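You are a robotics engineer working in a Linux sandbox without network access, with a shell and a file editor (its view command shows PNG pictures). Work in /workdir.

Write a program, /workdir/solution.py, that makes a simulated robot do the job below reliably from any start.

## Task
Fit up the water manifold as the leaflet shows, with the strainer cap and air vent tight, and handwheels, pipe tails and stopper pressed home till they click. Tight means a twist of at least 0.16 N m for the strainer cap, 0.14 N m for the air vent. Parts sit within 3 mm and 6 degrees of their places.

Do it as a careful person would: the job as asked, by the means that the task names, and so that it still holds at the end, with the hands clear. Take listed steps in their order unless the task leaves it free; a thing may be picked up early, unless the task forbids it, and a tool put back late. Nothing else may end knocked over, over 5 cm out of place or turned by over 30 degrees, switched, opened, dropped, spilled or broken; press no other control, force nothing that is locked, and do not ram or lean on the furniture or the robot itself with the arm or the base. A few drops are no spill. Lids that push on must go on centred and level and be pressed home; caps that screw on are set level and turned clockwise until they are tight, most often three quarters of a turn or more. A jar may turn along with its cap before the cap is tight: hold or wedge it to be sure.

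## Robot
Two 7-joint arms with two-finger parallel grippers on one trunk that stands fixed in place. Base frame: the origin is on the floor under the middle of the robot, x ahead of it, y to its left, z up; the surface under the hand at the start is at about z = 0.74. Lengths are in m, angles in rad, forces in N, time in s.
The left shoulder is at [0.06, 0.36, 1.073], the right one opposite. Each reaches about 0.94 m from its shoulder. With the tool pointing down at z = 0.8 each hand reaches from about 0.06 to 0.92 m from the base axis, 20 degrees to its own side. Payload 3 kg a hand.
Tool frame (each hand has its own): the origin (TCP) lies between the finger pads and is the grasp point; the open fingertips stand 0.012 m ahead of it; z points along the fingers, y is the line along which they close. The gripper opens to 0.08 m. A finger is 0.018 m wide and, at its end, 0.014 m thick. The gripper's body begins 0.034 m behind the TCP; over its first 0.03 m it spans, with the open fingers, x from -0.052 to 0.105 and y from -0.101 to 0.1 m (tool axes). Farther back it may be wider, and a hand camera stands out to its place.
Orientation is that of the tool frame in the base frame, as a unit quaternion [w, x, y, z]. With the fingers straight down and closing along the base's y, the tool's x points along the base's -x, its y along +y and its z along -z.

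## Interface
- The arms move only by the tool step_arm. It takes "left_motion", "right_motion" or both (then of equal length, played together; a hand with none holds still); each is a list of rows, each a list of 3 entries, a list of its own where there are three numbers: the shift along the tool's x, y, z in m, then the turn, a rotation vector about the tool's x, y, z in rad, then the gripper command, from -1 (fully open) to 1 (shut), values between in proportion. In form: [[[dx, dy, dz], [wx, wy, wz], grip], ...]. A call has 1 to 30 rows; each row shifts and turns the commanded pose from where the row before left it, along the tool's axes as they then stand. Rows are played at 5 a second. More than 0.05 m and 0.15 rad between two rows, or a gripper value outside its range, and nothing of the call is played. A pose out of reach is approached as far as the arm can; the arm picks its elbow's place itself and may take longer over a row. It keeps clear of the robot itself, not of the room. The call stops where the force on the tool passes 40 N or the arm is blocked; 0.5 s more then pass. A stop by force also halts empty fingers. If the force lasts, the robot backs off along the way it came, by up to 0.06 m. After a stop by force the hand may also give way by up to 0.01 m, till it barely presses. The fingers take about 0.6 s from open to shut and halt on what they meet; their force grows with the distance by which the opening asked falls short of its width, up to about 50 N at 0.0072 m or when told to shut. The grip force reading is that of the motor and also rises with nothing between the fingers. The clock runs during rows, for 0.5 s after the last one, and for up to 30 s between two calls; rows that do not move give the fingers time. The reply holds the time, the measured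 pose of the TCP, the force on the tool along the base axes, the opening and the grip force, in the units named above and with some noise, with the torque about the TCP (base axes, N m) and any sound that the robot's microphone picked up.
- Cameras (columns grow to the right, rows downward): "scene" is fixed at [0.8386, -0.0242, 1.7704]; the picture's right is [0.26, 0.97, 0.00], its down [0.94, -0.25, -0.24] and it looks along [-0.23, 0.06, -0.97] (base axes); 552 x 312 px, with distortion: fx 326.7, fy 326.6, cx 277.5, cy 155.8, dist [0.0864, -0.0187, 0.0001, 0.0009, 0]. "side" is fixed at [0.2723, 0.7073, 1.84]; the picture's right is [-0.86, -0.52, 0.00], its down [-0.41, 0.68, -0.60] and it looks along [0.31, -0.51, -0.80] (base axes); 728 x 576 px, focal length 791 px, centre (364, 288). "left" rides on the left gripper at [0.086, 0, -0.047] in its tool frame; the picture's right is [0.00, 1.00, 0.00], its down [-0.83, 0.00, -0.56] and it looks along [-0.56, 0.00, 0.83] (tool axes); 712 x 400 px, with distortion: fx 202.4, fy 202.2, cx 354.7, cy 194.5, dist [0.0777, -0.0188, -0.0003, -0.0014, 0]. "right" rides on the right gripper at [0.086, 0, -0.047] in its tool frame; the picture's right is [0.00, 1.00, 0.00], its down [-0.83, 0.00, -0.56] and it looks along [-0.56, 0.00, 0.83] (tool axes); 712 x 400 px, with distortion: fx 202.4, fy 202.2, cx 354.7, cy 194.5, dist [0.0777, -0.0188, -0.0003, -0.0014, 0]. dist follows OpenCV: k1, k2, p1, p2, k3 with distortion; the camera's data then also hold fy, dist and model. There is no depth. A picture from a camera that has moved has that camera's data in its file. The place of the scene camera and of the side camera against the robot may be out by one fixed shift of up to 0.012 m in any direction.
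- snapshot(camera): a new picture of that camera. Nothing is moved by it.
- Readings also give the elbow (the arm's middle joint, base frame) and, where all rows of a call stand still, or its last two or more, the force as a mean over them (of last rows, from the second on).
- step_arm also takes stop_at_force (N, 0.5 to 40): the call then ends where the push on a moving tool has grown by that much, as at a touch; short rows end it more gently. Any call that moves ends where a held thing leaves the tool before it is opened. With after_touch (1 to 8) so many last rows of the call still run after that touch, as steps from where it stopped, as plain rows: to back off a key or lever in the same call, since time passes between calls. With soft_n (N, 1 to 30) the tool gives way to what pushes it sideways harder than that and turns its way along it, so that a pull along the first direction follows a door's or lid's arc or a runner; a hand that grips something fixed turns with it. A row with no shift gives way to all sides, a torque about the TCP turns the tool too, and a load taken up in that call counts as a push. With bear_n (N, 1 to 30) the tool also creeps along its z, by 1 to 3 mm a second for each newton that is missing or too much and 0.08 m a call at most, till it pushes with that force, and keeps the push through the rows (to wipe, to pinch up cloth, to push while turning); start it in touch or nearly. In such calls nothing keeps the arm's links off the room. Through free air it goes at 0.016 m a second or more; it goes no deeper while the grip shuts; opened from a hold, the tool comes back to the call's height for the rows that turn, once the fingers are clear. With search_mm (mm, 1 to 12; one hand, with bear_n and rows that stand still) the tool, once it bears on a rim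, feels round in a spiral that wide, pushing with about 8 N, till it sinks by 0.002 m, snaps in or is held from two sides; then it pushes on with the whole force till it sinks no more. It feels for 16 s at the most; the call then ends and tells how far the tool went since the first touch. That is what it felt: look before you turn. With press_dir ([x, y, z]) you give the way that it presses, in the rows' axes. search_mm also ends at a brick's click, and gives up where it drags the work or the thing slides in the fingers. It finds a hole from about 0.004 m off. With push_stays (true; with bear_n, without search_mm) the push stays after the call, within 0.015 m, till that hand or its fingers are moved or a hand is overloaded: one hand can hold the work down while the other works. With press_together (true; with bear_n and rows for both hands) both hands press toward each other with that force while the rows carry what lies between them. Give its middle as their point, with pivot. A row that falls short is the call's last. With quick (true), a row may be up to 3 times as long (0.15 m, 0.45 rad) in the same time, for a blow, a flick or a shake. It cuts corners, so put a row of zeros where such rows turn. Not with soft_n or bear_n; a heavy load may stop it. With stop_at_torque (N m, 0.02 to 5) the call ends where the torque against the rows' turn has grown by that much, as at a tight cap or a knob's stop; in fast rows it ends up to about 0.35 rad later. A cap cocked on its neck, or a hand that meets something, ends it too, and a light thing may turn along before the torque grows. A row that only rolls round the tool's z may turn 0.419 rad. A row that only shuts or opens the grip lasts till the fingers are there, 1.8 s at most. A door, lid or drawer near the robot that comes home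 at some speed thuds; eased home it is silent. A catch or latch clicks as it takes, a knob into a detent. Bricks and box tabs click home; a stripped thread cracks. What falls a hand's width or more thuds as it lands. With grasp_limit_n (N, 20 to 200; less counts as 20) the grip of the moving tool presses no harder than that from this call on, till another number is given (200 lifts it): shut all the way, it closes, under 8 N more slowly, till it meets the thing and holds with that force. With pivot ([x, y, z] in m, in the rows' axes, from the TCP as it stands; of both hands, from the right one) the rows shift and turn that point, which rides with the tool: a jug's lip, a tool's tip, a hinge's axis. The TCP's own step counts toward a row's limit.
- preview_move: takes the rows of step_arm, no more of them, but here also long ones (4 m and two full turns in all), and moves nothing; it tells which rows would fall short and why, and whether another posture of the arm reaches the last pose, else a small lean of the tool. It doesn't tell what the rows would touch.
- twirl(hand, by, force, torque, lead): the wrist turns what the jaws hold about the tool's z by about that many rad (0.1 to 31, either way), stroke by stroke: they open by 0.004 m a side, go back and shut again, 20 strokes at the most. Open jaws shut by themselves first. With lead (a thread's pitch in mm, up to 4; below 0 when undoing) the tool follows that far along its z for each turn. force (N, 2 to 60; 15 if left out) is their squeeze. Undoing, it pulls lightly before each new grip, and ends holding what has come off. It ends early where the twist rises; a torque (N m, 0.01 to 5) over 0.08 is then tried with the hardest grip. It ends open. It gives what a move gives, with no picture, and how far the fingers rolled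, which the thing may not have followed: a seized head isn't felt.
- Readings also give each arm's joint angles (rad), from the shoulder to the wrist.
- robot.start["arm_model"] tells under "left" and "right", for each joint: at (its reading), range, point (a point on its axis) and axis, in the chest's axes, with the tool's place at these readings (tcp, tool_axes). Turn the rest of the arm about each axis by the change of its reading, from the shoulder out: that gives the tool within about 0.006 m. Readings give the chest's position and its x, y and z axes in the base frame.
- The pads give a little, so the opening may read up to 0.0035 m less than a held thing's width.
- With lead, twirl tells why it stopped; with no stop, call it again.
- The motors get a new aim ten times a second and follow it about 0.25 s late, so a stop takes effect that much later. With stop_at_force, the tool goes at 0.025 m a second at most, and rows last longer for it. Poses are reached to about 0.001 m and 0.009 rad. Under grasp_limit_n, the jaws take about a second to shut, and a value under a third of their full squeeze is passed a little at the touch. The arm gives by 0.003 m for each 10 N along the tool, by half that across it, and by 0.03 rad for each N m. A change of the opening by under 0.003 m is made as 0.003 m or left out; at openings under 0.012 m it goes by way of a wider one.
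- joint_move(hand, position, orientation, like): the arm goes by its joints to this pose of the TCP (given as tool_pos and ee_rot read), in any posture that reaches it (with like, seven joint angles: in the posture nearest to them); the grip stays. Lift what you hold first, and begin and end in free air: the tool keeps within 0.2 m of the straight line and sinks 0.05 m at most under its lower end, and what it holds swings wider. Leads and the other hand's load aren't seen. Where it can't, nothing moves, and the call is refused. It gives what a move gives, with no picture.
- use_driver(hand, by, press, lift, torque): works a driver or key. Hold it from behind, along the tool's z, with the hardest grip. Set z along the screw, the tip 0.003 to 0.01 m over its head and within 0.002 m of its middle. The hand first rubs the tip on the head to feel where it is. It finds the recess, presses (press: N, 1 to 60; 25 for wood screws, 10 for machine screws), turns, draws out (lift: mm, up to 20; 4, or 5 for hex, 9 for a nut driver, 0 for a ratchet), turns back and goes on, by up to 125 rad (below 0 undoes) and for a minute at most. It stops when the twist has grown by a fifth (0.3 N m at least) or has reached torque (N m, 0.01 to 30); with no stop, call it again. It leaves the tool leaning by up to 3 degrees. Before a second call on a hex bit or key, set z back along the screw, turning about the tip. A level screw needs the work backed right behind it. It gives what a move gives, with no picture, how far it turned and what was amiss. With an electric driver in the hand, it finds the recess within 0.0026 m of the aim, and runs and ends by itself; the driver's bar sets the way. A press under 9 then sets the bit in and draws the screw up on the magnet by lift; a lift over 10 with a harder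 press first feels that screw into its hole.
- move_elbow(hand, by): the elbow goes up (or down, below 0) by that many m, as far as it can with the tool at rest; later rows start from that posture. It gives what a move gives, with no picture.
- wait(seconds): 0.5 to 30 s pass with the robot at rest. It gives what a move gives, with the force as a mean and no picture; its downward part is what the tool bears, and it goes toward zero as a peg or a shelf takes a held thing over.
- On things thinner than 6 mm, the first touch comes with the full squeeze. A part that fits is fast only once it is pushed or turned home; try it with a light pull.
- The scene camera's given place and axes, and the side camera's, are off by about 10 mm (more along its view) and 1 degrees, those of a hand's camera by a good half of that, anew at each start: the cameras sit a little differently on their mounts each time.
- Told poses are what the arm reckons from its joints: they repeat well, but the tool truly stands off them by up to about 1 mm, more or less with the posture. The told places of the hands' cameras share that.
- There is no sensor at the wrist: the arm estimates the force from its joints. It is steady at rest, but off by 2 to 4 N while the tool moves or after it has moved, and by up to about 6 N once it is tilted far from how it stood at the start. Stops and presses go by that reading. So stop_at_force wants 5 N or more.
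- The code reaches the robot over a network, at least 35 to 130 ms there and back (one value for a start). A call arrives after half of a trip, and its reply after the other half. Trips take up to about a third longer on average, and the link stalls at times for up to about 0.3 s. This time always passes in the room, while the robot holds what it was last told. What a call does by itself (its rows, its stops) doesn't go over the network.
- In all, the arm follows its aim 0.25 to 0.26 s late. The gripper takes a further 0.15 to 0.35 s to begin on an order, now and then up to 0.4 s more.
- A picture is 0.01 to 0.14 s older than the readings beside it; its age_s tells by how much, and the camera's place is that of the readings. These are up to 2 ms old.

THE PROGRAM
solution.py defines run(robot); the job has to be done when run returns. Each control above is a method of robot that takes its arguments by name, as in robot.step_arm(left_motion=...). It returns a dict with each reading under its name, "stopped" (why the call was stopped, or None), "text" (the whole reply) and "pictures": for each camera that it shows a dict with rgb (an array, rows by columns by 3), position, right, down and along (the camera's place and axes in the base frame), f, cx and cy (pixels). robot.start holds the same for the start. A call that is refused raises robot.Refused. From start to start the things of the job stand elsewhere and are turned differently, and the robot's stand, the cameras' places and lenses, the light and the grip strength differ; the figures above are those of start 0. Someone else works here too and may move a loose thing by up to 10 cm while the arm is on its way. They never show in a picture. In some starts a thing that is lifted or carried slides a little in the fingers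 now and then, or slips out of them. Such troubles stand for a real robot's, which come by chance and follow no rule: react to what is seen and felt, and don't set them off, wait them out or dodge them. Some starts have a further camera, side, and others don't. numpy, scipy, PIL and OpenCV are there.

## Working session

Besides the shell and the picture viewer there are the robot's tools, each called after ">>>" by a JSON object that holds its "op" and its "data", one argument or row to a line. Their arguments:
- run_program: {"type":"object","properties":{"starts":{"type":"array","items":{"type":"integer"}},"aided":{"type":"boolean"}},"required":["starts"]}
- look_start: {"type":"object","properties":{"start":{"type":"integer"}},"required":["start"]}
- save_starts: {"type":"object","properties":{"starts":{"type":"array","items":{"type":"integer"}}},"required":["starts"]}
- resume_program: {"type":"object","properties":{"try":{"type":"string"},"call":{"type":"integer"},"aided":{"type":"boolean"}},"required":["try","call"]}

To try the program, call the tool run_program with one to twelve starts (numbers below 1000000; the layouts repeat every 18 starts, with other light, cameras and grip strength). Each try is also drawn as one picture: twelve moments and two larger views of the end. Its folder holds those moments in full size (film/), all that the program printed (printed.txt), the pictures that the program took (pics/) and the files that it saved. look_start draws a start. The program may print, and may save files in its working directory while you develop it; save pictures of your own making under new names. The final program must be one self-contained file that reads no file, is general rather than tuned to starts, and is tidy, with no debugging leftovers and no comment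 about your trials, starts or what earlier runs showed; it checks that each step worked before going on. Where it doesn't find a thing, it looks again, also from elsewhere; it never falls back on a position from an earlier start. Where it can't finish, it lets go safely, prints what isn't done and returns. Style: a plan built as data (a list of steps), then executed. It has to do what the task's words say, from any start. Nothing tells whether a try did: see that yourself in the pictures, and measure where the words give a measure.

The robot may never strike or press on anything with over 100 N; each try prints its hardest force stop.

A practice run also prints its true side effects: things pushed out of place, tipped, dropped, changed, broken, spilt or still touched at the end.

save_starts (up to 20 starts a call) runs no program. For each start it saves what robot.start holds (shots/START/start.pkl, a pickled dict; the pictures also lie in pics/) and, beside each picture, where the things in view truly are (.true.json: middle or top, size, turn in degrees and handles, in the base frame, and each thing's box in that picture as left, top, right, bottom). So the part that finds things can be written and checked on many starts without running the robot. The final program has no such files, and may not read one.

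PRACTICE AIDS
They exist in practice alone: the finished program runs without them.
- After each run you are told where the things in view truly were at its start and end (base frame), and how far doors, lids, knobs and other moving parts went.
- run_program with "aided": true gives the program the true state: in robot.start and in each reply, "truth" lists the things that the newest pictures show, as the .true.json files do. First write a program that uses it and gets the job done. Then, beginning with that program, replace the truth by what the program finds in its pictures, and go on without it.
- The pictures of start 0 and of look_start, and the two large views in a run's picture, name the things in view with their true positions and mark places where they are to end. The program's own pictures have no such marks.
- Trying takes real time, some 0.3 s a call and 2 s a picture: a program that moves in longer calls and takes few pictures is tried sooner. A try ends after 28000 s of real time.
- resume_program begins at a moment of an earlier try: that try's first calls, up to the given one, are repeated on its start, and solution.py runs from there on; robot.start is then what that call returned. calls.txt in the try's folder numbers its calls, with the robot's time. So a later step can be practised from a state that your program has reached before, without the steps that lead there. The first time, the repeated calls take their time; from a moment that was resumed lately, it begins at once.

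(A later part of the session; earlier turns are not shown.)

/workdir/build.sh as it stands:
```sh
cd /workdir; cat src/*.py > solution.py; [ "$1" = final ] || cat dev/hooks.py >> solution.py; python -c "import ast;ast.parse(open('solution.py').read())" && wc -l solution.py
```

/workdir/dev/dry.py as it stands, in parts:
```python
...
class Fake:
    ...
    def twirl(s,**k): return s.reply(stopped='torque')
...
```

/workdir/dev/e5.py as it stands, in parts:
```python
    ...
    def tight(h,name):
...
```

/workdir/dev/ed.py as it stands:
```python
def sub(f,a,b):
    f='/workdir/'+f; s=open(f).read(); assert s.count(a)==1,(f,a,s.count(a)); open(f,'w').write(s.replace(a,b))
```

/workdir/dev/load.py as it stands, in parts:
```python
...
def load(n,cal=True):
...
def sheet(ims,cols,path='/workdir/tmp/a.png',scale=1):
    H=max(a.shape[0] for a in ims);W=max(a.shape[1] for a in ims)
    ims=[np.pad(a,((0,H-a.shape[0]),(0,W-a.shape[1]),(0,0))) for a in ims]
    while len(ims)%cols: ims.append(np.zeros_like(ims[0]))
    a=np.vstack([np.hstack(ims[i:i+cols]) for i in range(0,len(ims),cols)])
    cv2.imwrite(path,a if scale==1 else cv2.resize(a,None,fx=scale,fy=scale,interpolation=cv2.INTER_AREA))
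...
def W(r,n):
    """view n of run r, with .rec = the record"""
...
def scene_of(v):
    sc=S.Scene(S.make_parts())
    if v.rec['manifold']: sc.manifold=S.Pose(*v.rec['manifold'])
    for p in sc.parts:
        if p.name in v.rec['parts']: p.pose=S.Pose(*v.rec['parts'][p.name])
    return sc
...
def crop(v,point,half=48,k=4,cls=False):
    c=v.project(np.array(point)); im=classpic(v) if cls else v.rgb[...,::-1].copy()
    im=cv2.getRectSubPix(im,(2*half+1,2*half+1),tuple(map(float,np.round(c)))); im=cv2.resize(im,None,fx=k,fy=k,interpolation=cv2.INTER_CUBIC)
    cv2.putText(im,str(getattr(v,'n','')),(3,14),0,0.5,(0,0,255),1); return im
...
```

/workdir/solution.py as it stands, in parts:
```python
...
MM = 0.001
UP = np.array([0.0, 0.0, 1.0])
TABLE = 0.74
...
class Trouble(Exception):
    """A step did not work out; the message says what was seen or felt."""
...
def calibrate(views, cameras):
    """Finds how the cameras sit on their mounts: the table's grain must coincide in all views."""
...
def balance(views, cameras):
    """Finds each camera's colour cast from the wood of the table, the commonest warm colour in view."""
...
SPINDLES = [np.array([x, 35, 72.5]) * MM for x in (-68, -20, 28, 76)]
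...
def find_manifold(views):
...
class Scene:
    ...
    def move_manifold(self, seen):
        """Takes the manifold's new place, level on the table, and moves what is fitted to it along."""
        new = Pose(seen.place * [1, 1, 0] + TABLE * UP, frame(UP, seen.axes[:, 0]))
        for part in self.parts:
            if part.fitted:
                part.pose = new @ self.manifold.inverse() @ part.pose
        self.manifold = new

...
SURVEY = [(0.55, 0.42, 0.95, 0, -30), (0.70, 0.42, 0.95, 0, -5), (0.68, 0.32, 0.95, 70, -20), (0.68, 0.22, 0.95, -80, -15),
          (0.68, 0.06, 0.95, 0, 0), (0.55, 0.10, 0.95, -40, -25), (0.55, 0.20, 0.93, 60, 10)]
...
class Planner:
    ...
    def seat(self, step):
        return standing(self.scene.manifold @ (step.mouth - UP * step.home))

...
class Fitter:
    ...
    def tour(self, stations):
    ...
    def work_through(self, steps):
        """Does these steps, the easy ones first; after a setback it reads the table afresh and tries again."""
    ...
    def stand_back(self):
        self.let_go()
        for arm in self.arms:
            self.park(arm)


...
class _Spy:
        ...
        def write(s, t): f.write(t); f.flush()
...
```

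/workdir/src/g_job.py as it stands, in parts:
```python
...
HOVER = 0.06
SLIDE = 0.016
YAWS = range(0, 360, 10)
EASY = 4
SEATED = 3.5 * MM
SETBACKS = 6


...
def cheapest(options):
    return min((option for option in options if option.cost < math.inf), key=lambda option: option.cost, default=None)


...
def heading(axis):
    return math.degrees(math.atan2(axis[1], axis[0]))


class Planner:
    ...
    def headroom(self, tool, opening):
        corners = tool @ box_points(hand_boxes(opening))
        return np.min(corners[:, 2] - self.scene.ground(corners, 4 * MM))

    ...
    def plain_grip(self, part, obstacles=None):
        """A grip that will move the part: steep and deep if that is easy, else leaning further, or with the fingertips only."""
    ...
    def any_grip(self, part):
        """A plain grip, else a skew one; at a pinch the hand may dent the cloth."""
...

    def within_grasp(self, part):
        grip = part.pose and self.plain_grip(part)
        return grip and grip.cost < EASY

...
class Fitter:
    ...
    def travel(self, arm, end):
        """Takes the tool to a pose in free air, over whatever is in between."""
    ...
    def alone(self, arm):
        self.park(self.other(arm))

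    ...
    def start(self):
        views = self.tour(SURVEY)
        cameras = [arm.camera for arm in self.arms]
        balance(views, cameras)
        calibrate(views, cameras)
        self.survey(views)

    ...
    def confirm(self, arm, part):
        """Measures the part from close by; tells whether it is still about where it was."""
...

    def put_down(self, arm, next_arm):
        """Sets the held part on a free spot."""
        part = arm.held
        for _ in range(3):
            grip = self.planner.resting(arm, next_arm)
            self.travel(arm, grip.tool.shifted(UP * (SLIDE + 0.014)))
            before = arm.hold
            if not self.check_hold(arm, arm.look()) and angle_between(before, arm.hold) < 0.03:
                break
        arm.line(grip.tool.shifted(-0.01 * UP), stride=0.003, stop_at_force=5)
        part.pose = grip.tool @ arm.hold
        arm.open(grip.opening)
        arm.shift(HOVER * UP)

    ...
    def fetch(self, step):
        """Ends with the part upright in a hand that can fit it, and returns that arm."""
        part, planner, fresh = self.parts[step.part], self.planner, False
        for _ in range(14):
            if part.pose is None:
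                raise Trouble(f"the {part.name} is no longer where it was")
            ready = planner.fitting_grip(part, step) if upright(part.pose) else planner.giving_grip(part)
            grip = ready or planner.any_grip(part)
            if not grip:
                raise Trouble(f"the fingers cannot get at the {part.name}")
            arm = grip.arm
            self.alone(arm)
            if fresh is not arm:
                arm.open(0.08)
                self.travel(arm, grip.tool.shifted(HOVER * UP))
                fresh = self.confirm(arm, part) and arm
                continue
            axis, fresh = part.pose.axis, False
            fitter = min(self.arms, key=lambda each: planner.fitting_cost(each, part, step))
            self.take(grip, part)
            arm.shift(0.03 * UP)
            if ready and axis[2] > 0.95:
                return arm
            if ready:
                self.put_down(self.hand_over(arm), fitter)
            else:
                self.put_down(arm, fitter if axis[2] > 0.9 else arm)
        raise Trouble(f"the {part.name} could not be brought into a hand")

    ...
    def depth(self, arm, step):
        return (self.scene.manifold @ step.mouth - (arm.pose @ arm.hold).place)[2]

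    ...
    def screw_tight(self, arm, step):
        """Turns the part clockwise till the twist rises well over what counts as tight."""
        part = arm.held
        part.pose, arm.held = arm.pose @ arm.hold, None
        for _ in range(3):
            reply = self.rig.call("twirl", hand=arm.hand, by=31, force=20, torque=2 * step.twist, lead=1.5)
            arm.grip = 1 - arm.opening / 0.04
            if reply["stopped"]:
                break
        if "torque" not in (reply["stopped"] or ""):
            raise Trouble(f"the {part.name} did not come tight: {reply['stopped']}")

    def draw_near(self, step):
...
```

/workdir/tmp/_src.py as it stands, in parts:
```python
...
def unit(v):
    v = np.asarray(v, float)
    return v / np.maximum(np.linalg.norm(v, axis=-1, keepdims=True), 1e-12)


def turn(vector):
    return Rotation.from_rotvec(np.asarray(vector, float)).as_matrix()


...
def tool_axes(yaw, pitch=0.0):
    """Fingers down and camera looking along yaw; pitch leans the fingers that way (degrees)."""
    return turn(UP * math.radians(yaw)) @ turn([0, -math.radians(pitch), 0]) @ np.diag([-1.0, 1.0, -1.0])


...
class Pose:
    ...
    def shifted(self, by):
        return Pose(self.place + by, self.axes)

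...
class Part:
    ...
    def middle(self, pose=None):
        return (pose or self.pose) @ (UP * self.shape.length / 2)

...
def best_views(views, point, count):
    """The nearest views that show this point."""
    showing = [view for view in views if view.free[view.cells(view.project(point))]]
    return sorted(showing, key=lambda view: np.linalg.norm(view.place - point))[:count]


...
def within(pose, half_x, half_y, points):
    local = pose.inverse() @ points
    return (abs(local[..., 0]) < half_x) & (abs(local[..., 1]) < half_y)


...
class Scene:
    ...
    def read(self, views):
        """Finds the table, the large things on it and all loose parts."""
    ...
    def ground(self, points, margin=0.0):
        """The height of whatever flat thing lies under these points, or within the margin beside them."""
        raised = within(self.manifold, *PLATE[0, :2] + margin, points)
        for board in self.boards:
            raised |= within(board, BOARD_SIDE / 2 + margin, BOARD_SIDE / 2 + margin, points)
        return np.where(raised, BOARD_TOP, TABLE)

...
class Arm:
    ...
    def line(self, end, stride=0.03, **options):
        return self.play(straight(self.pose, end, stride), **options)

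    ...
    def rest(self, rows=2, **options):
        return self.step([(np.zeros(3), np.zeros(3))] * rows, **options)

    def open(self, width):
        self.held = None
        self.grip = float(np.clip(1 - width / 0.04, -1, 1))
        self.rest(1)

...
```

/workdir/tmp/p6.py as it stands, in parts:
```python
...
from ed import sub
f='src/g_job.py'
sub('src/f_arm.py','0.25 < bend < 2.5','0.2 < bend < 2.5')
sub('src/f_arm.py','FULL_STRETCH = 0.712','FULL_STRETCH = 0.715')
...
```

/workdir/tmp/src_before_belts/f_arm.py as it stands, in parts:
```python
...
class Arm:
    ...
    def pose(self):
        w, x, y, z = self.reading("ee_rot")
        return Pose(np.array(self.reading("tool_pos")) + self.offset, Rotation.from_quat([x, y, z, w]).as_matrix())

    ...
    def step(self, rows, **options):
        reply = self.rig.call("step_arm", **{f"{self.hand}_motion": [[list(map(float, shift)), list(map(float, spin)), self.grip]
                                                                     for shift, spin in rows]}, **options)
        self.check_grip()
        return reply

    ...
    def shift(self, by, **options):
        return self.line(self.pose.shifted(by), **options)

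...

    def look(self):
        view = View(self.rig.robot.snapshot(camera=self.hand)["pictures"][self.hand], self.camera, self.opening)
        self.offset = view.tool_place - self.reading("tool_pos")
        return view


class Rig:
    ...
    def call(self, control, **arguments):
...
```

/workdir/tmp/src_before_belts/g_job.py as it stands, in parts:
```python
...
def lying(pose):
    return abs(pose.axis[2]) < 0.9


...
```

```bash
cd /workdir/dev && cat > x.py <<'E'
from ed import sub
sub('src/g_job.py','''        """Turns the part clockwise till the twist rises well over what counts as tight."""
        part = arm.held
        part.pose, arm.held = arm.pose @ arm.hold, None
        for _ in range(3):
            reply = self.rig.call("twirl", hand=arm.hand, by=31, force=20, torque=2 * step.twist, lead=1.5)
            arm.grip = 1 - arm.opening / 0.04
            if reply["stopped"]:
                break
        if "torque" not in (reply["stopped"] or ""):
            raise Trouble(f"the {part.name} did not come tight: {reply['stopped']}")
''','''        """Catches the thread, then turns on, with the fingertips over the spindles, till the twist is well above what counts as tight."""
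        part, stopped = arm.held, None
        lift = OVER_SPINDLES + step.home - self.depth(arm, step) - arm.pose.place[2]
        part.pose, arm.held = arm.pose @ arm.hold, None
        if lift > 0:
            arm.twirl(2, 2 * step.twist)
            arm.shift(lift * UP)
        for _ in range(3):
            stopped = stopped or arm.twirl(31, 2 * step.twist)
        if "torque" not in (stopped or ""):
            raise Trouble(f"the {part.name} did not come tight: {stopped}")
''')
sub('src/g_job.py','''SEATED = 3.5 * MM
''','''SEATED = 3.5 * MM
OVER_SPINDLES = TABLE + SPINDLES[0][2] + 14 * MM
''')
sub('src/f_arm.py','''    def look(self):''','''    def twirl(self, by, torque):
        """Screws what is between the fingers in by this angle, and ends open; tells why it stopped short, or None."""
        stopped = self.rig.call("twirl", hand=self.hand, by=by, force=20, torque=torque, lead=1.5)["stopped"]
        self.grip = 1 - self.opening / 0.04
        return stopped

    def look(self):''')
E
python x.py; cd ..; bash build.sh; cat > dev/caponly.py <<'E'

_plan = leaflet_plan
def leaflet_plan():
    p = _plan()
    return [p[0], p[1][:1]]
E
cat dev/caponly.py >> solution.py
```

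```text
1961 solution.py
```

>>> {"op": "run_program", "data": {
  "starts": [97,102,54,62],
  "aided": true
}}

```text
start 97: the program ran to its end; ended at 263 s after 79 calls; force stops 0; side effects: none; picture: runs/029_start97/film.png
truly, at the start (base frame, m): water manifold middle [0.691, -0.09, 0.776], turned -22.0 degrees; strainer middle [0.773, 0.275, 0.776], turned -157.0 degrees; strainer cap middle [0.785, 0.204, 0.763], turned 97.0 degrees; air vent middle [0.846, 0.25, 0.762], turned 130.0 degrees; handwheel middle [0.663, 0.089, 0.761], turned -9.0 degrees; pipe tail middle [0.738, -0.473, 0.798], turned -91.0 degrees; handwheel middle [0.69, 0.272, 0.761], turned -87.0 degrees; pipe tail middle [0.66, -0.342, 0.798], turned -91.0 degrees; handwheel middle [0.624, 0.236, 0.761], turned 55.0 degrees; pipe tail middle [0.74, -0.343, 0.798], turned -91.0 degrees; handwheel middle [0.695, 0.203, 0.761], turned -81.0 degrees; blanking stopper middle [0.715, -0.389, 0.758], turned 72.0 degrees; pipe board middle [0.739, -0.403, 0.752], turned -91.0 degrees; valve parts board middle [0.739, 0.216, 0.744], turned -81.0 degrees
truly, at the end (base frame, m): water manifold middle [0.691, -0.09, 0.776], turned -22.0 degrees; strainer middle [0.592, -0.014, 0.792], turned -158.0 degrees; strainer cap middle [0.592, -0.013, 0.812], turned 96.0 degrees; air vent middle [0.844, 0.248, 0.762], turned -146.0 degrees; handwheel middle [0.663, 0.089, 0.761], turned -9.0 degrees; pipe tail middle [0.738, -0.473, 0.798], turned -91.0 degrees; handwheel middle [0.69, 0.272, 0.761], turned -87.0 degrees; pipe tail middle [0.66, -0.342, 0.798], turned -91.0 degrees; handwheel middle [0.624, 0.236, 0.761], turned 55.0 degrees; pipe tail middle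 [0.74, -0.343, 0.798], turned -91.0 degrees; handwheel middle [0.695, 0.203, 0.761], turned -81.0 degrees; blanking stopper middle [0.715, -0.389, 0.758], turned 72.0 degrees; orange work t-shirt middle [0.712, -0.669, 0.784], its own corners (two of the hem, then the upper outer ends) [[0.72, -0.762, 0.743], [0.694, -0.658, 0.742], [0.841, -0.749, 0.752], [0.653, -0.737, 0.741]], the middle of its top edge [0.744, -0.558, 0.745], 12% lying open; pipe board middle [0.739, -0.403, 0.752], turned -91.0 degrees
Not fitted: air vent, stopper, blue handwheel, green handwheel, yellow handwheel, black handwheel, blue pipe tail, green pipe tail, yellow pipe tail.

start 102: the program ran to its end; ended at 363 s after 119 calls; force stops 0; side effects: none; picture: runs/029_start102/film.png
truly, at the start (base frame, m): water manifold middle [0.684, -0.095, 0.776], turned 179.0 degrees; strainer middle [0.757, 0.248, 0.776], turned -88.0 degrees; strainer cap middle [0.723, 0.16, 0.763], turned -82.0 degrees; air vent middle [0.723, 0.1, 0.762], turned 85.0 degrees; handwheel middle [0.832, 0.009, 0.753], turned 67.0 degrees; pipe tail middle [0.705, -0.49, 0.798], turned -90.0 degrees; handwheel middle [0.682, 0.241, 0.761], turned -88.0 degrees; pipe tail middle [0.625, -0.36, 0.798], turned -90.0 degrees; handwheel middle [0.608, 0.265, 0.761], turned 142.0 degrees; pipe tail middle [0.705, -0.36, 0.798], turned -90.0 degrees; handwheel middle [0.655, 0.144, 0.761], turned -34.0 degrees; blanking stopper middle [0.649, -0.479, 0.758], turned 0.0 degrees; valve parts board middle [0.694, 0.181, 0.744], turned -88.0 degrees; pipe board middle [0.705, -0.42, 0.752], turned -90.0 degrees
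truly, at the end (base frame, m): water manifold middle [0.684, -0.095, 0.776], turned 179.0 degrees; strainer middle [0.803, -0.133, 0.792], turned -77.0 degrees; strainer cap middle [0.803, -0.133, 0.812], turned -106.0 degrees; air vent middle [0.72, 0.1, 0.762], turned 175.0 degrees; handwheel middle [0.832, 0.009, 0.753], turned 67.0 degrees; pipe tail middle [0.705, -0.49, 0.798], turned -90.0 degrees; handwheel middle [0.682, 0.241, 0.761], turned -88.0 degrees; pipe tail middle [0.625, -0.36, 0.798], turned -90.0 degrees; handwheel middle [0.608, 0.266, 0.761], turned 142.0 degrees; pipe tail middle [0.705, -0.36, 0.798], turned -90.0 degrees; handwheel middle [0.655, 0.144, 0.761], turned -34.0 degrees; blanking stopper middle [0.649, -0.479, 0.758], turned 0.0 degrees; orange work t-shirt middle [0.662, -0.718, 0.784], its own corners (two of the hem, then the upper outer ends) [[0.67, -0.812, 0.743], [0.644, -0.708, 0.742], [0.791, -0.799, 0.752], [0.603, -0.787, 0.741]], the middle of its top edge [0.694, -0.608, 0.745], 12% lying open; pipe board middle [0.705, -0.42, 0.752], turned -90.0 degrees
Not fitted: air vent, stopper, blue handwheel, green handwheel, yellow handwheel, black handwheel, blue pipe tail, green pipe tail, yellow pipe tail.

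start 54: the program ran to its end; ended at 303 s after 95 calls; force stops 0; side effects: none; picture: runs/029_start54/film.png
truly, at the start (base frame, m): water manifold middle [0.77, -0.012, 0.776], turned 98.0 degrees; strainer middle [0.808, 0.264, 0.776], turned -117.0 degrees; strainer cap middle [0.731, 0.248, 0.763], turned -21.0 degrees; air vent middle [0.64, 0.331, 0.762], turned -91.0 degrees; handwheel middle [0.858, 0.231, 0.761], turned -133.0 degrees; pipe tail middle [0.755, -0.39, 0.798], turned -90.0 degrees; handwheel middle [0.723, 0.344, 0.761], turned 88.0 degrees; pipe tail middle [0.675, -0.26, 0.798], turned -90.0 degrees; handwheel middle [0.653, 0.381, 0.761], turned -148.0 degrees; pipe tail middle [0.755, -0.26, 0.798], turned -90.0 degrees; handwheel middle [0.823, 0.32, 0.761], turned -47.0 degrees; blanking stopper middle [0.693, -0.358, 0.758], turned 12.0 degrees; valve parts board middle [0.755, 0.315, 0.744], turned -96.0 degrees; pipe board middle [0.755, -0.32, 0.752], turned -90.0 degrees
truly, at the end (base frame, m): water manifold middle [0.77, -0.013, 0.776], turned 98.0 degrees; strainer middle [0.752, -0.136, 0.792], turned -99.0 degrees; strainer cap middle [0.751, -0.136, 0.812], turned -19.0 degrees; air vent middle [0.643, 0.331, 0.762], turned -7.0 degrees; handwheel middle [0.858, 0.231, 0.761], turned -133.0 degrees; pipe tail middle [0.755, -0.39, 0.798], turned -90.0 degrees; handwheel middle [0.723, 0.344, 0.761], turned 88.0 degrees; pipe tail middle [0.675, -0.26, 0.798], turned -90.0 degrees; handwheel middle [0.653, 0.381, 0.761], turned -148.0 degrees; pipe tail middle [0.755, -0.26, 0.798], turned -90.0 degrees; handwheel middle [0.823, 0.32, 0.761], turned -47.0 degrees; blanking stopper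 middle [0.693, -0.358, 0.758], turned 12.0 degrees; orange work t-shirt middle [0.712, -0.619, 0.784], its own corners (two of the hem, then the upper outer ends) [[0.72, -0.712, 0.743], [0.694, -0.608, 0.742], [0.841, -0.699, 0.752], [0.653, -0.687, 0.741]], the middle of its top edge [0.744, -0.508, 0.745], 12% lying open
Not fitted: air vent, stopper, blue handwheel, green handwheel, yellow handwheel, black handwheel, blue pipe tail, green pipe tail, yellow pipe tail.

start 62: the program ran to its end; ended at 278 s after 82 calls; force stops 0; side effects: none; picture: runs/029_start62/film.png
truly, at the start (base frame, m): water manifold middle [0.639, -0.152, 0.776], turned -83.0 degrees; strainer middle [0.707, 0.205, 0.776], turned 14.0 degrees; strainer cap middle [0.586, 0.208, 0.763], turned 87.0 degrees; air vent middle [0.606, 0.29, 0.756], turned 127.0 degrees; handwheel middle [0.755, 0.21, 0.761], turned 76.0 degrees; pipe tail middle [0.619, -0.585, 0.798], turned -99.0 degrees; handwheel middle [0.664, 0.192, 0.761], turned -4.0 degrees; pipe tail middle [0.56, -0.444, 0.798], turned -99.0 degrees; handwheel middle [0.74, 0.104, 0.761], turned 67.0 degrees; pipe tail middle [0.639, -0.456, 0.798], turned -99.0 degrees; handwheel middle [0.613, 0.112, 0.761], turned -113.0 degrees; blanking stopper middle [0.669, -0.486, 0.758], turned 179.0 degrees; valve parts board middle [0.655, 0.15, 0.744], turned -90.0 degrees; pipe board middle [0.63, -0.516, 0.752], turned -99.0 degrees
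truly, at the end (base frame, m): water manifold middle [0.641, -0.151, 0.776], turned -84.0 degrees; strainer middle [0.664, -0.028, 0.792], turned 12.0 degrees; strainer cap middle [0.664, -0.028, 0.812], turned 84.0 degrees; air vent middle [0.606, 0.29, 0.756], turned 132.0 degrees; handwheel middle [0.755, 0.21, 0.761], turned 76.0 degrees; pipe tail middle [0.619, -0.585, 0.798], turned -99.0 degrees; handwheel middle [0.664, 0.192, 0.761], turned -4.0 degrees; pipe tail middle [0.56, -0.444, 0.798], turned -99.0 degrees; handwheel middle [0.74, 0.104, 0.761], turned 67.0 degrees; pipe tail middle [0.639, -0.456, 0.798], turned -99.0 degrees; handwheel middle [0.613, 0.112, 0.761], turned -113.0 degrees; blanking stopper middle [0.669, -0.486, 0.758], turned 179.0 degrees; pipe board middle [0.63, -0.516, 0.752], turned -99.0 degrees; orange work t-shirt middle [0.612, -0.769, 0.784], its own corners (two of the hem, then the upper outer ends) [[0.62, -0.862, 0.743], [0.594, -0.758, 0.742], [0.741, -0.849, 0.752], [0.553, -0.837, 0.741]], the middle of its top edge [0.644, -0.658, 0.745], 12% lying open
Not fitted: air vent, stopper, blue handwheel, green handwheel, yellow handwheel, black handwheel, blue pipe tail, green pipe tail, yellow pipe tail.
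```

```bash
cd /workdir && for s in 97 102 54 62; do grep -h "twirl\|see_in_seat" runs/029_start$s/log.txt | sed -e "s/, 'force.*lead': 1.5}//; s/stopped: the twist at the wrist rose to the torque asked.*/TORQUE/; s/  */ /g" | cut -c1-170; echo; done; grep -n "manifold ->\|twirl" runs/029_start62/log.txt | cut -c1-120
```

```text
[55|131] see_in_seat -> w16 rise 1.7 | vs truth [ 1.24 -1.11 1.72] tilt 0
[69|164] . twirl left {'by': 2 [592.3 -14.8 820. ] F [0.6, -0.3, 0.9] o 0.0576 ['fingers rolled: 2.007', 'strokes: 2']
[71|252] . twirl left {'by': 31 [592.7 -14.7 828.2] F [1.2, 0.1, 2.2] o 0.0569 ['fingers rolled: 16.86', 'strokes: 9', 'TORQUE
[75|256] see_in_seat -> w19 rise -0.2 | vs truth [ 1.13 -1.84 -0.74] tilt 0

[70|162] see_in_seat -> w18 rise 1.4 | vs truth [-0.17 -0.12 1.44] tilt 0
[108|258] . twirl right {'by': 2 [ 803.4 -133.4 819.9] F [0.3, -0.2, 1.8] o 0.0578 ['fingers rolled: 2.007', 'strokes: 2']
[110|325] . twirl right {'by': 31 [ 803.1 -133.8 825.6] F [0.8, -0.1, 2.6] o 0.0574 ['fingers rolled: 16.232', 'strokes: 6']
[111|352] . twirl right {'by': 31 [ 803.2 -133.8 825.7] F [0.6, -0.3, 1.8] o 0.0572 ['fingers rolled: 0.803', 'strokes: 2', 'TORQUE
[115|356] see_in_seat -> w26 rise -0.6 | vs truth [-0.72 -0.11 -1.14] tilt 0

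[55|126] see_in_seat -> w16 rise 1.1 | vs truth [-0.21 -0.24 1.05] tilt 0
[84|199] . twirl right {'by': 2 [ 750.8 -135.4 821.8] F [1.7, 0.2, 1.3] o 0.0576 ['fingers rolled: 2.007', 'strokes: 3']
[86|266] . twirl right {'by': 31 [ 751.3 -136.1 828.1] F [1.3, 0.4, 0.5] o 0.0572 ['fingers rolled: 16.406', 'strokes: 6']
[87|292] . twirl right {'by': 31 [ 751.3 -136.1 827.9] F [1.2, -0.4, -0.1] o 0.0563 ['fingers rolled: 0.733', 'strokes: 2', 'TORQUE
[91|295] see_in_seat -> w21 rise -1.8 | vs truth [ 0.78 1.01 -2.26] tilt 0

[55|129] see_in_seat -> w16 rise -1.6 | vs truth [ 0.63 1.77 -1.65] tilt 0
[71|177] . twirl right {'by': 2 [662. -25.7 820.8] F [-1.5, -1.7, 0.8] o 0.0574 ['fingers rolled: 2.007', 'strokes: 3']
[73|243] . twirl right {'by': 31 [664.4 -27.7 828.6] F [-1.8, -1.2, 0.2] o 0.0569 ['fingers rolled: 16.406', 'strokes: 6']
[74|267] . twirl right {'by': 31 [664.5 -28.1 828.2] F [-1.1, -1.2, 0.1] o 0.0569 ['fingers rolled: 0.367', 'strokes: 2', 'TORQUE
[78|271] see_in_seat -> w19 rise -1.7 | vs truth [ 0.81 0.71 -2.22] tilt 0

8:[48|116]  measure_manifold -> w15  0.65 [ 638.17 -150.18] yaw -83.13 off [-0.44  1.37 -0.05]
14:[55|129]   measure_manifold -> w16  0.72 [ 638.39 -150.58] yaw -83.06 off [-0.03  0.82  0.6 ]
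21:[67|155]  measure_manifold -> w18  0.73 [ 639.49 -151.07] yaw -83.16 off [ 0.76  0.41 -0.56]
28:[71|177]    . twirl right {'by': 2, 'force': 20, 'torque': 0.32, 'lead': 1.5} [662.  -25.7 820.8] F [-1.5, -1.7, 0.8]
29:[73|243]    . twirl right {'by': 31, 'force': 20, 'torque': 0.32, 'lead': 1.5} [664.4 -27.7 828.6] F [-1.8, -1.2, 0.2
30:[74|267]    . twirl right {'by': 31, 'force': 20, 'torque': 0.32, 'lead': 1.5} [664.5 -28.1 828.2] F [-1.1, -1.2, 0.1
31:[78|271]   measure_manifold -> w19  0.75 [ 641.37 -150.07] yaw -84.55 off [0.79 0.63 0.11]
```

```bash
cd /workdir && grep -B4 "shut at 0" runs/026_start4/log.txt | cut -c1-200; echo; grep -B4 "shut at 31" runs/027_start12/log.txt | cut -c1-200; grep -A8 "shut at 31" runs/027_start12/log.txt | tail -5 | cut -c1-200
cd dev; cat > x.py <<'E'
from load import *
from S import *
ims=[]
for r,a,c in (('27s6',146,[0.662,-0.542,0.748]),('26s6',201,[0.554,-0.147,0.756])):
    c=np.array(c); vs=[W(r,n) for n in range(a,a+14)]
    ims+=[crop(v,c,80,2) for v in best_views(vs,c,4)]
sheet(ims,4)
E
python x.py
```

```text
[171|457]    measure_manifold -> w47  0.75 [ 594.18 -151.46] yaw -168.52 off [-0.5  1.   0.6]
[171|457]   see_in_seat -> w47 rise -1.0 | vs truth [-398.35 -739.64  806.05] tilt 90
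[171|457]   take left air vent [ 478.6 -210.6  831. ] yaw -0 tilt 0.0 cost 0.7 w 28/44
[174|462]      . step_arm left {'stop_at_force': 9} [ 479.2 -211.4  830.7] F [-1.9, -1.3, 1.1] o 0.044 []
Setback: the fingers shut at 0 mm on the air vent; trying again.
--
[244|640]    measure_manifold -> w72  0.75 [ 594.14 -151.35] yaw -168.51 off [-0.3   1.03  0.4 ]
[244|640]   see_in_seat -> w72 rise -1.3 | vs truth [-398.38 -739.56  805.66] tilt 90
[244|640]   take left air vent [ 478.6 -210.6  830.7] yaw -0 tilt 0.0 cost 0.7 w 28/44
[247|646]      . step_arm left {'stop_at_force': 9} [ 479.3 -211.5  829.8] F [0.9, -1.1, 1.0] o 0.044 []
Setback: the fingers shut at 0 mm on the air vent; trying again.
--
[317|820]    measure_manifold -> w97  0.77 [ 594.14 -151.56] yaw -168.49 off [-0.41  1.01  0.68]
[317|820]   see_in_seat -> w97 rise -0.6 | vs truth [-398.37 -739.79  806.45] tilt 90
[317|820]   take left air vent [ 478.6 -210.8  831.4] yaw -0 tilt 0.0 cost 0.7 w 28/44
[320|824]      . step_arm left {'stop_at_force': 9} [ 479.1 -212.1  831.1] F [-1.2, -0.9, -0.4] o 0.044 []
GIVEUP air vent the fingers shut at 0 mm on the air vent

[563|1502] fit ==================== blue handwheel
[568|1517]  confirm -> w142 True [759.03  27.93 749.35] z[ 0.83 -0.38  0.41] | vs truth [ 0.36 -1.2  -0.01] tilt 66
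[568|1517]  take left blue handwheel [770.4  22.8 755. ] yaw -114 tilt 0.0 cost 4.3 w 27/43
[571|1529]     . step_arm left {'stop_at_force': 9} [769.4  23.9 754.9] F [-0.2, -1.0, 1.0] o 0.0437 []
Setback: the fingers shut at 31 mm on the blue handwheel; trying again.
--
[609|1601] fit ==================== blue handwheel
[616|1634]  confirm -> w158 True [757.53  28.42 749.31] z[ 0.83 -0.37  0.41] | vs truth [ 0.92 -1.66 -0.12] tilt 66
[616|1634]  take left blue handwheel [768.9  23.3 754.9] yaw -114 tilt 0.0 cost 4.2 w 27/43
[619|1646]     . step_arm left {'stop_at_force': 9} [768.1  24.5 754.8] F [0.3, -1.5, -0.8] o 0.0437 []
Setback: the fingers shut at 31 mm on the blue handwheel; trying again.
[664|1754]  confirm -> w174 True [755.46  29.51 749.22] z[ 0.83 -0.37  0.41] | vs truth [ 0.78 -1.61 -0.13] tilt 66
[664|1754]  take left blue handwheel [766.8  24.4 754.9] yaw -114 tilt 0.0 cost 3.9 w 27/43
[667|1763]     . step_arm left {'stop_at_force': 9} [765.9  25.3 753.9] F [-0.4, -0.9, 0.5] o 0.043 []
[669|1766]  put_down left for left
[671|1773]   check_hold -> w175 ok hold [  0.09 -12.63   5.03] z[ 0.    0.91 -0.41] | vs truth [ 1.05 -1.5  -3.47] tilt 79
```

View /workdir/tmp/a.png

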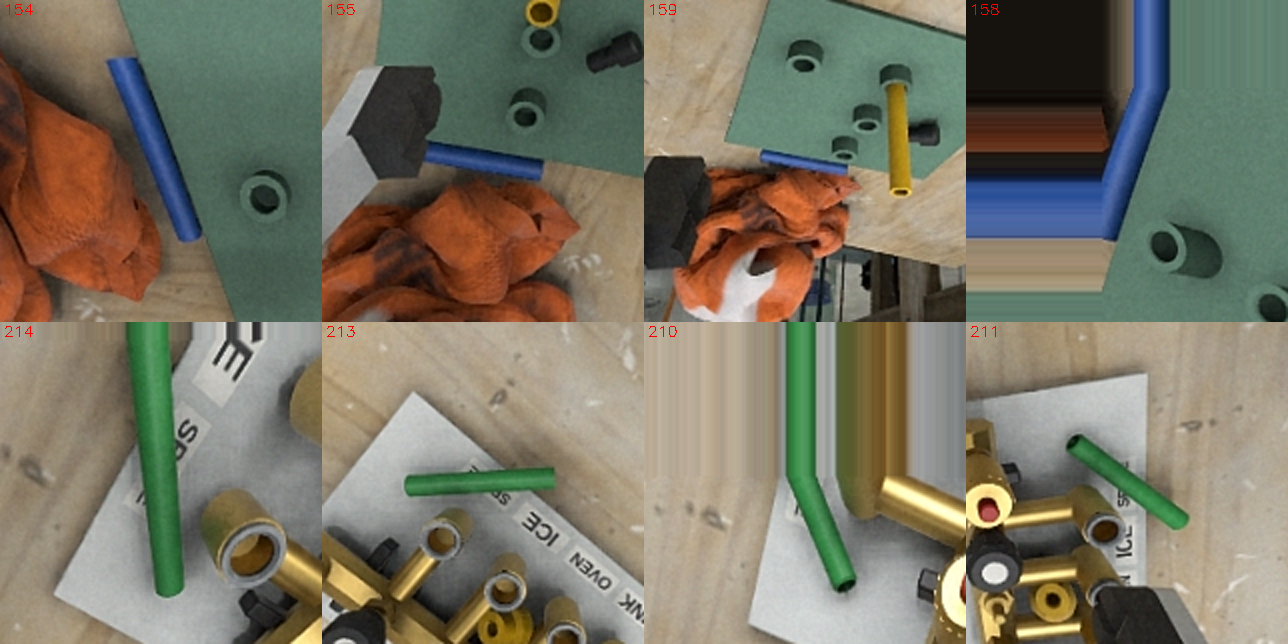

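```bash
cd /workdir/dev && cp -r ../src ../tmp/src_before_poke && cat > x.py <<'E'
from ed import sub
sub('src/g_job.py','''    def within_grasp(self, part):''','''    def poke(self, part):
        """How the fingertips can swing one end of a lying part out to where it can be gripped: their grip beside it, and the push."""
        shape, obstacles, options = part.shape, self.scene.obstacles(part, 0.03), []
        obstacles = obstacles[np.linalg.norm(obstacles - part.middle(), axis=1) < 0.38]
        crowded = np.vstack([obstacles, part.pose @ shape.skin])
        for share, swing in itertools.product((0.15, 0.85), np.radians((25, -25, 45, -45))):
            point, pivot = (part.pose @ (UP * shape.length * each) for each in (share, 1 - share))
            push = np.cross(UP, point - pivot) * math.sin(swing)
            swung = replace(part, pose=Pose(pivot, turn(UP * swing)) @ part.pose.shifted(-pivot))
            if (self.scene.ground(point + push, shape.radius) > point[2] - shape.radius + 5 * MM
                    or np.linalg.norm(obstacles - (point + push), axis=1).min() < shape.radius or not self.plain_grip(swung, obstacles)):
                continue
            run_up = unit(push) * (shape.radius + 0.024)
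            for arm, yaw, pitch in itertools.product(self.arms, YAWS, (0, 20, 40)):
                tool = Pose(point - run_up, tool_axes(yaw, pitch))
                tool = tool.shifted(UP * (1.5 * MM - min(self.headroom(tool.shifted(k * run_up), 0) for k in (0, 1, 2))))
                grip, end = self.grip(arm, tool, 0, crowded), self.grip(arm, tool.shifted(push + 0.01 * unit(push)), 0, obstacles)
                options.append((grip.cost + end.cost + pitch / 20 + abs(swing), grip, end.tool.place - tool.place))
        cost, grip, push = min(options, key=lambda option: option[0], default=(math.inf, None, None))
        if cost == math.inf:
            raise Trouble(f"the fingers cannot get at the {part.name}")
        return grip, push

    def within_grasp(self, part):''')
E
python x.py; cat > tpoke.py <<'E'
from load import *
from S import *
import re
class R:
    def __init__(s):
        s.start=pickle.load(open(sorted(glob.glob('/workdir/shots/*/start.pkl'))[0],'rb'))
def fitter_at(r,a):
    f=Fitter(R()); vs=[W(r,n) for n in range(a,a+14)]; known=scene_of(vs[0]); sc=f.scene; sc.manifold=known.manifold
    for p,q in zip(sc.parts,known.parts):
        if q.pose and q.pose.place[2]>0.76 and within(known.manifold,0.15,0.06,q.pose.place): p.pose,p.fitted=q.pose,True
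    sc.read(vs); return f
if __name__=='__main__':
  for r,a,name in (('27s6',146,'blue pipe tail'),('26s6',201,'green pipe tail')):
    f=fitter_at(r,a); p=f.parts[name]; print(r,p.middle(),p.pose.axis,f.planner.any_grip(p)); t=time.time()
    try:
        g,push=f.planner.poke(p); print(g.arm.hand,g.cost,g.tool.place,g.tool.axis,heading(-g.tool.axes[:,0]),g.opening,push,time.time()-t)
    except Trouble as e: print(e,time.time()-t)
E
python tpoke.py
```

```text
27s6 [ 0.661 -0.54   0.749] [ 0.992  0.123 -0.028] None
the fingers cannot get at the blue pipe tail 2.2427382469177246
26s6 [ 0.554 -0.147  0.756] [-0.691  0.722 -0.005] None
the fingers cannot get at the green pipe tail 23.91888451576233
```

```bash
cd /workdir/dev && cat > x.py <<'E'
from tpoke import *
for r,a,name in (('27s6',146,'blue pipe tail'),('26s6',201,'green pipe tail')):
    f=fitter_at(r,a); part=f.parts[name]; self=f.planner; print(r,part.middle(),part.pose.axis,[p.name for p in f.scene.parts if p.fitted])
    shape, obstacles = part.shape, self.scene.obstacles(part, 0.03)
    for share, swing in itertools.product((0.15, 0.85), np.radians((25, -25, 45, -45))):
        point, pivot = (part.pose @ (UP * shape.length * each) for each in (share, 1 - share))
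        push = np.cross(UP, point - pivot) * math.sin(swing)
        swung = replace(part, pose=Pose(pivot, turn(UP * swing)) @ part.pose.shifted(-pivot))
        g=[self.plain_grip(swung, self.scene.obstacles(part,d)) for d in (0.03,0.06)]
        print(share,round(np.degrees(swing)),point,push,self.scene.ground(point + push, shape.radius),np.linalg.norm(obstacles - (point + push), axis=1).min().round(3),[x and round(x.cost,1) for x in g])
E
python x.py
```

```text
27s6 [ 0.661 -0.54   0.749] [ 0.992  0.123 -0.028] ['strainer', 'strainer cap', 'air vent', 'blue handwheel', 'green handwheel', 'black handwheel', 'green pipe tail']
0.15 25 [ 0.626 -0.545  0.75 ] [ 0.004 -0.029  0.   ] 0.74 0.026 [None, None]
0.15 -25 [ 0.626 -0.545  0.75 ] [-0.004  0.029 -0.   ] 0.748 0.054 [None, None]
0.15 45 [ 0.626 -0.545  0.75 ] [ 0.006 -0.049  0.   ] 0.74 0.013 [None, np.float64(2.3)]
0.15 -45 [ 0.626 -0.545  0.75 ] [-0.006  0.049 -0.   ] 0.748 0.048 [None, None]
0.85 25 [ 0.696 -0.536  0.748] [-0.004  0.029  0.   ] 0.748 0.015 [None, None]
0.85 -25 [ 0.696 -0.536  0.748] [ 0.004 -0.029 -0.   ] 0.74 0.012 [None, None]
0.85 45 [ 0.696 -0.536  0.748] [-0.006  0.049  0.   ] 0.748 0.003 [None, None]
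0.85 -45 [ 0.696 -0.536  0.748] [ 0.006 -0.049 -0.   ] 0.74 0.004 [np.float64(3.7), np.float64(2.1)]
26s6 [ 0.554 -0.147  0.756] [-0.691  0.722 -0.005] ['strainer cap', 'air vent', 'blue handwheel', 'green handwheel', 'black handwheel', 'blue pipe tail']
0.15 25 [ 0.578 -0.172  0.757] [ 0.021  0.02  -0.   ] 0.748 0.005 [np.float64(1.9), np.float64(1.9)]
0.15 -25 [ 0.578 -0.172  0.757] [-0.021 -0.02   0.   ] 0.748 0.047 [None, None]
0.15 45 [ 0.578 -0.172  0.757] [ 0.036  0.034 -0.   ] 0.748 0.006 [np.float64(1.3), np.float64(1.3)]
0.15 -45 [ 0.578 -0.172  0.757] [-0.036 -0.034  0.   ] 0.748 0.066 [np.float64(1.6), np.float64(1.6)]
0.85 25 [ 0.53  -0.122  0.756] [-0.021 -0.02   0.   ] 0.74 0.067 [np.float64(0.5), np.float64(0.5)]
0.85 -25 [ 0.53  -0.122  0.756] [ 0.021  0.02  -0.   ] 0.748 0.025 [None, None]
0.85 45 [ 0.53  -0.122  0.756] [-0.036 -0.034  0.   ] 0.74 0.082 [np.float64(0.5), np.float64(0.5)]
0.85 -45 [ 0.53  -0.122  0.756] [ 0.036  0.034 -0.   ] 0.748 0.012 [None, None]
```

```bash
cd /workdir/dev && cp ../tmp/src_before_poke/*.py ../src/ && cat > x.py <<'E'
from ed import sub
sub('src/g_job.py','''    def within_grasp(self, part):''','''    def drag(self, part):
        """How shut fingertips, bearing on a lying part, can roll and slide it toward a spot where it can be gripped.

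        Gives their grip, their stroke and how far the part goes, which is half the stroke as far as it rolls.
        """
        shape, axis, obstacles = part.shape, unit(part.pose.axis * [1, 1, 0]), self.scene.obstacles(part, 0.06)
        obstacles = obstacles[np.linalg.norm(obstacles - part.middle(), axis=1) < 0.38]
        spine = part.pose @ (np.linspace(0, shape.length, 12)[:, None] * UP)
        for far, angle in itertools.product((0.028, 0.045, 0.065), np.radians((0, 180, 45, -45, 135, -135, 90, -90))):
            by = far * turn(UP * angle) @ axis
            rise = self.scene.ground(spine + by).max() - self.scene.ground(spine).max()
            room = min(np.linalg.norm(obstacles - point, axis=1).min() for share in (0.5, 1) for point in spine + share * by)
            if rise > 0 or room < shape.radius or not self.plain_grip(replace(part, pose=part.pose.shifted(by + rise * UP)), obstacles):
                continue
            by *= ROLL / max(ROLL, far * abs(math.sin(angle)))
            across = by - axis * (axis @ by)
            tools = [Pose(part.middle() + UP * (shape.radius + 12 * MM) - across / 2, tool_axes(yaw)) for yaw in YAWS]
            grip = cheapest(replace(start, cost=start.cost + self.grip(arm, tool.shifted(by + across), 0, obstacles).cost)
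                            for arm in self.arms for tool in tools for start in [self.grip(arm, tool, 0, obstacles)])
            if grip:
                return grip, by + across, by
        raise Trouble(f"the fingers cannot get at the {part.name}")

    def within_grasp(self, part):''')
sub('src/g_job.py','''SLIDE = 0.016
''','''SLIDE = 0.016
ROLL = 0.014
''')
sub('src/g_job.py','''    def put_down(self, arm, next_arm):''','''    def drag(self, part):
        """Works a lying part out of a tight spot with the fingertips, and looks where it has gone."""
        grip, stroke, by = self.planner.drag(part)
        arm = grip.arm
        self.alone(arm)
        self.travel(arm, grip.tool.shifted(HOVER / 2 * UP))
        arm.open(0)
        arm.line(grip.tool, stop_at_force=6)
        arm.rest(4, bear_n=6)
        arm.shift(stroke, stride=0.002, bear_n=6)
        arm.shift(5 * MM * UP, stride=0.001)
        arm.shift(HOVER * UP)
        arm.open(0.08)
        part.pose = part.pose.shifted(by)
        self.confirm(arm, part)

    def put_down(self, arm, next_arm):''')
sub('src/g_job.py','''            if not grip:
                raise Trouble(f"the fingers cannot get at the {part.name}")
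            arm = grip.arm
            self.alone(arm)
            if fresh''','''            if not grip and lying(part.pose):
                self.drag(part)
                fresh = False
                continue
            if not grip:
                raise Trouble(f"the fingers cannot get at the {part.name}")
            arm = grip.arm
            self.alone(arm)
            if fresh''')
E
python x.py; sed -i 's/g,push=f.planner.poke(p)/g,push,by=f.planner.drag(p)/' tpoke.py; python tpoke.py; grep -n "DROP blue pipe\|AFTERDROP stopper\|cannot get" ../runs/027_start6/log.txt ../runs/026_start6/log.txt | cut -c1-150
```

```text
27s6 [ 0.661 -0.54   0.749] [ 0.992  0.123 -0.028] None
right 1.3754724295462428 [ 0.66  -0.534  0.769] [ 0.  0. -1.] -40.00000000000002 0.016 [ 0.017 -0.026  0.   ] 3.4511682987213135
26s6 [ 0.554 -0.147  0.756] [-0.691  0.722 -0.005] None
left 1.2236347491966675 [ 0.554 -0.147  0.776] [ 0.  0. -1.] -0.0 0.016 [-0.019  0.02   0.   ] 2.3721604347229004
../runs/027_start6/log.txt:166:[442|1220]  DROP blue pipe tail [ 680.9 -478.2  958. ] yaw 0 tilt 0.3
../runs/027_start6/log.txt:170:[479|1289] AFTERDROP blue pipe tail w112-126 truth ([0.662, -0.542, 0.748], 90) found ([0.661, -0.54, 0.75], 93)
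../runs/027_start6/log.txt:209:[597|1555] AFTERDROP stopper w146-160 truth ([0.725, -0.41, 0.758], 81) found ([0.725, -0.411, 0.758], 81)
../runs/027_start6/log.txt:251:Setback: the fingers cannot get at the blue pipe tail; trying again.
../runs/027_start6/log.txt:255:Setback: the fingers cannot get at the blue pipe tail; trying again.
../runs/027_start6/log.txt:259:GIVEUP blue pipe tail the fingers cannot get at the blue pipe tail
../runs/026_start6/log.txt:165:[569|1518]  DROP blue pipe tail [ 680.9 -480.5  959. ] yaw 0 tilt 0.4
../runs/026_start6/log.txt:169:[606|1589] AFTERDROP blue pipe tail w161-175 truth ([0.68, -0.44, 0.756], 90) found ([0.68, -0.441, 0.756], 90)
../runs/026_start6/log.txt:225:[765|1943] AFTERDROP stopper w201-215 truth ([0.819, -0.401, 0.75], 81) found ([0.82, -0.401, 0.75], 80)
../runs/026_start6/log.txt:274:Setback: the fingers cannot get at the green pipe tail; trying again.
../runs/026_start6/log.txt:278:Setback: the fingers cannot get at the green pipe tail; trying again.
../runs/026_start6/log.txt:282:GIVEUP green pipe tail the fingers cannot get at the green pipe tail
```

```bash
cd /workdir && sed -n '250,251p' runs/027_start6/log.txt | cut -c1-120; sed -n '273,274p' runs/026_start6/log.txt | cut -c1-120; grep -n "arm_model" src/*.py; python - <<'E'
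import pickle,glob
s=pickle.load(open(sorted(glob.glob('/workdir/shots/*/start.pkl'))[0],'rb'))
pts={h:{'point':[list(map(float,s['arm_model'][h]['point'][0]))]} for h in ('left','right')}
open('/workdir/dev/resume.py','w').write('''

# scratch: go on from a state in which most parts are fitted
_MODEL = %r
def _run(robot):
    robot.start.setdefault('arm_model', _MODEL)
    f = Fitter(robot)
    views = f.tour(SURVEY)
    cams = [a.camera for a in f.arms]
    balance(views, cams); calibrate(views, cams)
    f.scene.move_manifold(find_manifold(views))
    steps = [s for ss in leaflet_plan() for s in ss]
    for s in steps:
        if s.part not in TODO + MISSING: f.parts[s.part].pose, f.parts[s.part].fitted = f.planner.seat(s), True
    f.scene.read(views)
    f.work_through([s for s in steps if s.part in TODO])
    f.stand_back()
    print('done')
''' % pts)
E
bash build.sh; cat dev/resume.py >> solution.py; echo "TODO=['blue pipe tail']; MISSING=['yellow handwheel']" >> solution.py; tail -3 runs/027_start6/calls.txt
```

```text
[661|1711] fit ==================== blue pipe tail
Setback: the fingers cannot get at the blue pipe tail; trying again.
[844|2133] fit ==================== green pipe tail
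Setback: the fingers cannot get at the green pipe tail; trying again.
src/f_arm.py:54:        self.shoulder = np.array(start["chest position"]) + start["arm_model"][hand]["point"][0]
2005 solution.py
733 1867.7 s snapshot
734 1883.0 s step_arm
735 1884.1 s move_elbow
```

>>> {"op": "resume_program", "data": {
  "try": "027_start6",
  "call": 661,
  "aided": true
}}

```text
start 6: the program ran to its end; ended at 2300 s after 250 calls; force stops 4, the hardest at 45 N; side effects: none; picture: runs/030_start6/film.png
truly, at the start (base frame, m): water manifold middle [0.623, -0.066, 0.776], turned -90.0 degrees; strainer middle [0.664, 0.319, 0.776], turned -31.0 degrees; strainer cap middle [0.763, 0.245, 0.763], turned -144.0 degrees; air vent middle [0.824, 0.19, 0.762], turned 98.0 degrees; handwheel middle [0.822, 0.439, 0.753], turned -42.0 degrees; pipe tail middle [0.681, -0.479, 0.798], turned -82.0 degrees; handwheel middle [0.753, 0.319, 0.761], turned -125.0 degrees; pipe tail middle [0.582, -0.363, 0.798], turned -82.0 degrees; handwheel middle [0.567, 0.235, 0.753], turned 2.0 degrees; pipe tail middle [0.662, -0.351, 0.798], turned -82.0 degrees; handwheel middle [0.656, 0.274, 0.761], turned -103.0 degrees; blanking stopper middle [0.722, -0.411, 0.759], turned -169.0 degrees; valve parts board middle [0.714, 0.265, 0.744], turned -93.0 degrees; pipe board middle [0.67, -0.41, 0.752], turned -82.0 degrees
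truly, at the end (base frame, m): water manifold middle [0.623, -0.065, 0.776], turned -90.0 degrees; strainer middle [0.658, 0.054, 0.792], turned -34.0 degrees; strainer cap middle [0.659, 0.054, 0.812], turned -138.0 degrees; air vent middle [0.658, -0.191, 0.822], turned 91.0 degrees; handwheel middle [0.658, 0.002, 0.816], turned -165.0 degrees; pipe tail middle [0.588, 0.003, 0.834], turned -171.0 degrees; handwheel middle [0.658, -0.046, 0.816], turned -176.0 degrees; pipe tail middle [0.588, -0.045, 0.834], turned -81.0 degrees; handwheel middle [0.612, -0.116, 0.765], turned 0.0 degrees; pipe tail middle [0.588, -0.093, 0.834], turned -122.0 degrees; handwheel middle [0.658, -0.142, 0.816], turned -75.0 degrees; blanking stopper middle [0.588, -0.141, 0.805], turned -108.0 degrees; pipe board middle [0.67, -0.41, 0.752], turned -82.0 degrees; orange work t-shirt middle [0.669, -0.682, 0.779], its own corners (two of the hem, then the upper outer ends) [[0.671, -0.77, 0.742], [0.65, -0.668, 0.741], [0.799, -0.756, 0.751], [0.602, -0.743, 0.741]], the middle of its top edge [0.719, -0.571, 0.744], 12% lying open
Setback: the blue pipe tail did not click; trying again.
done
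```

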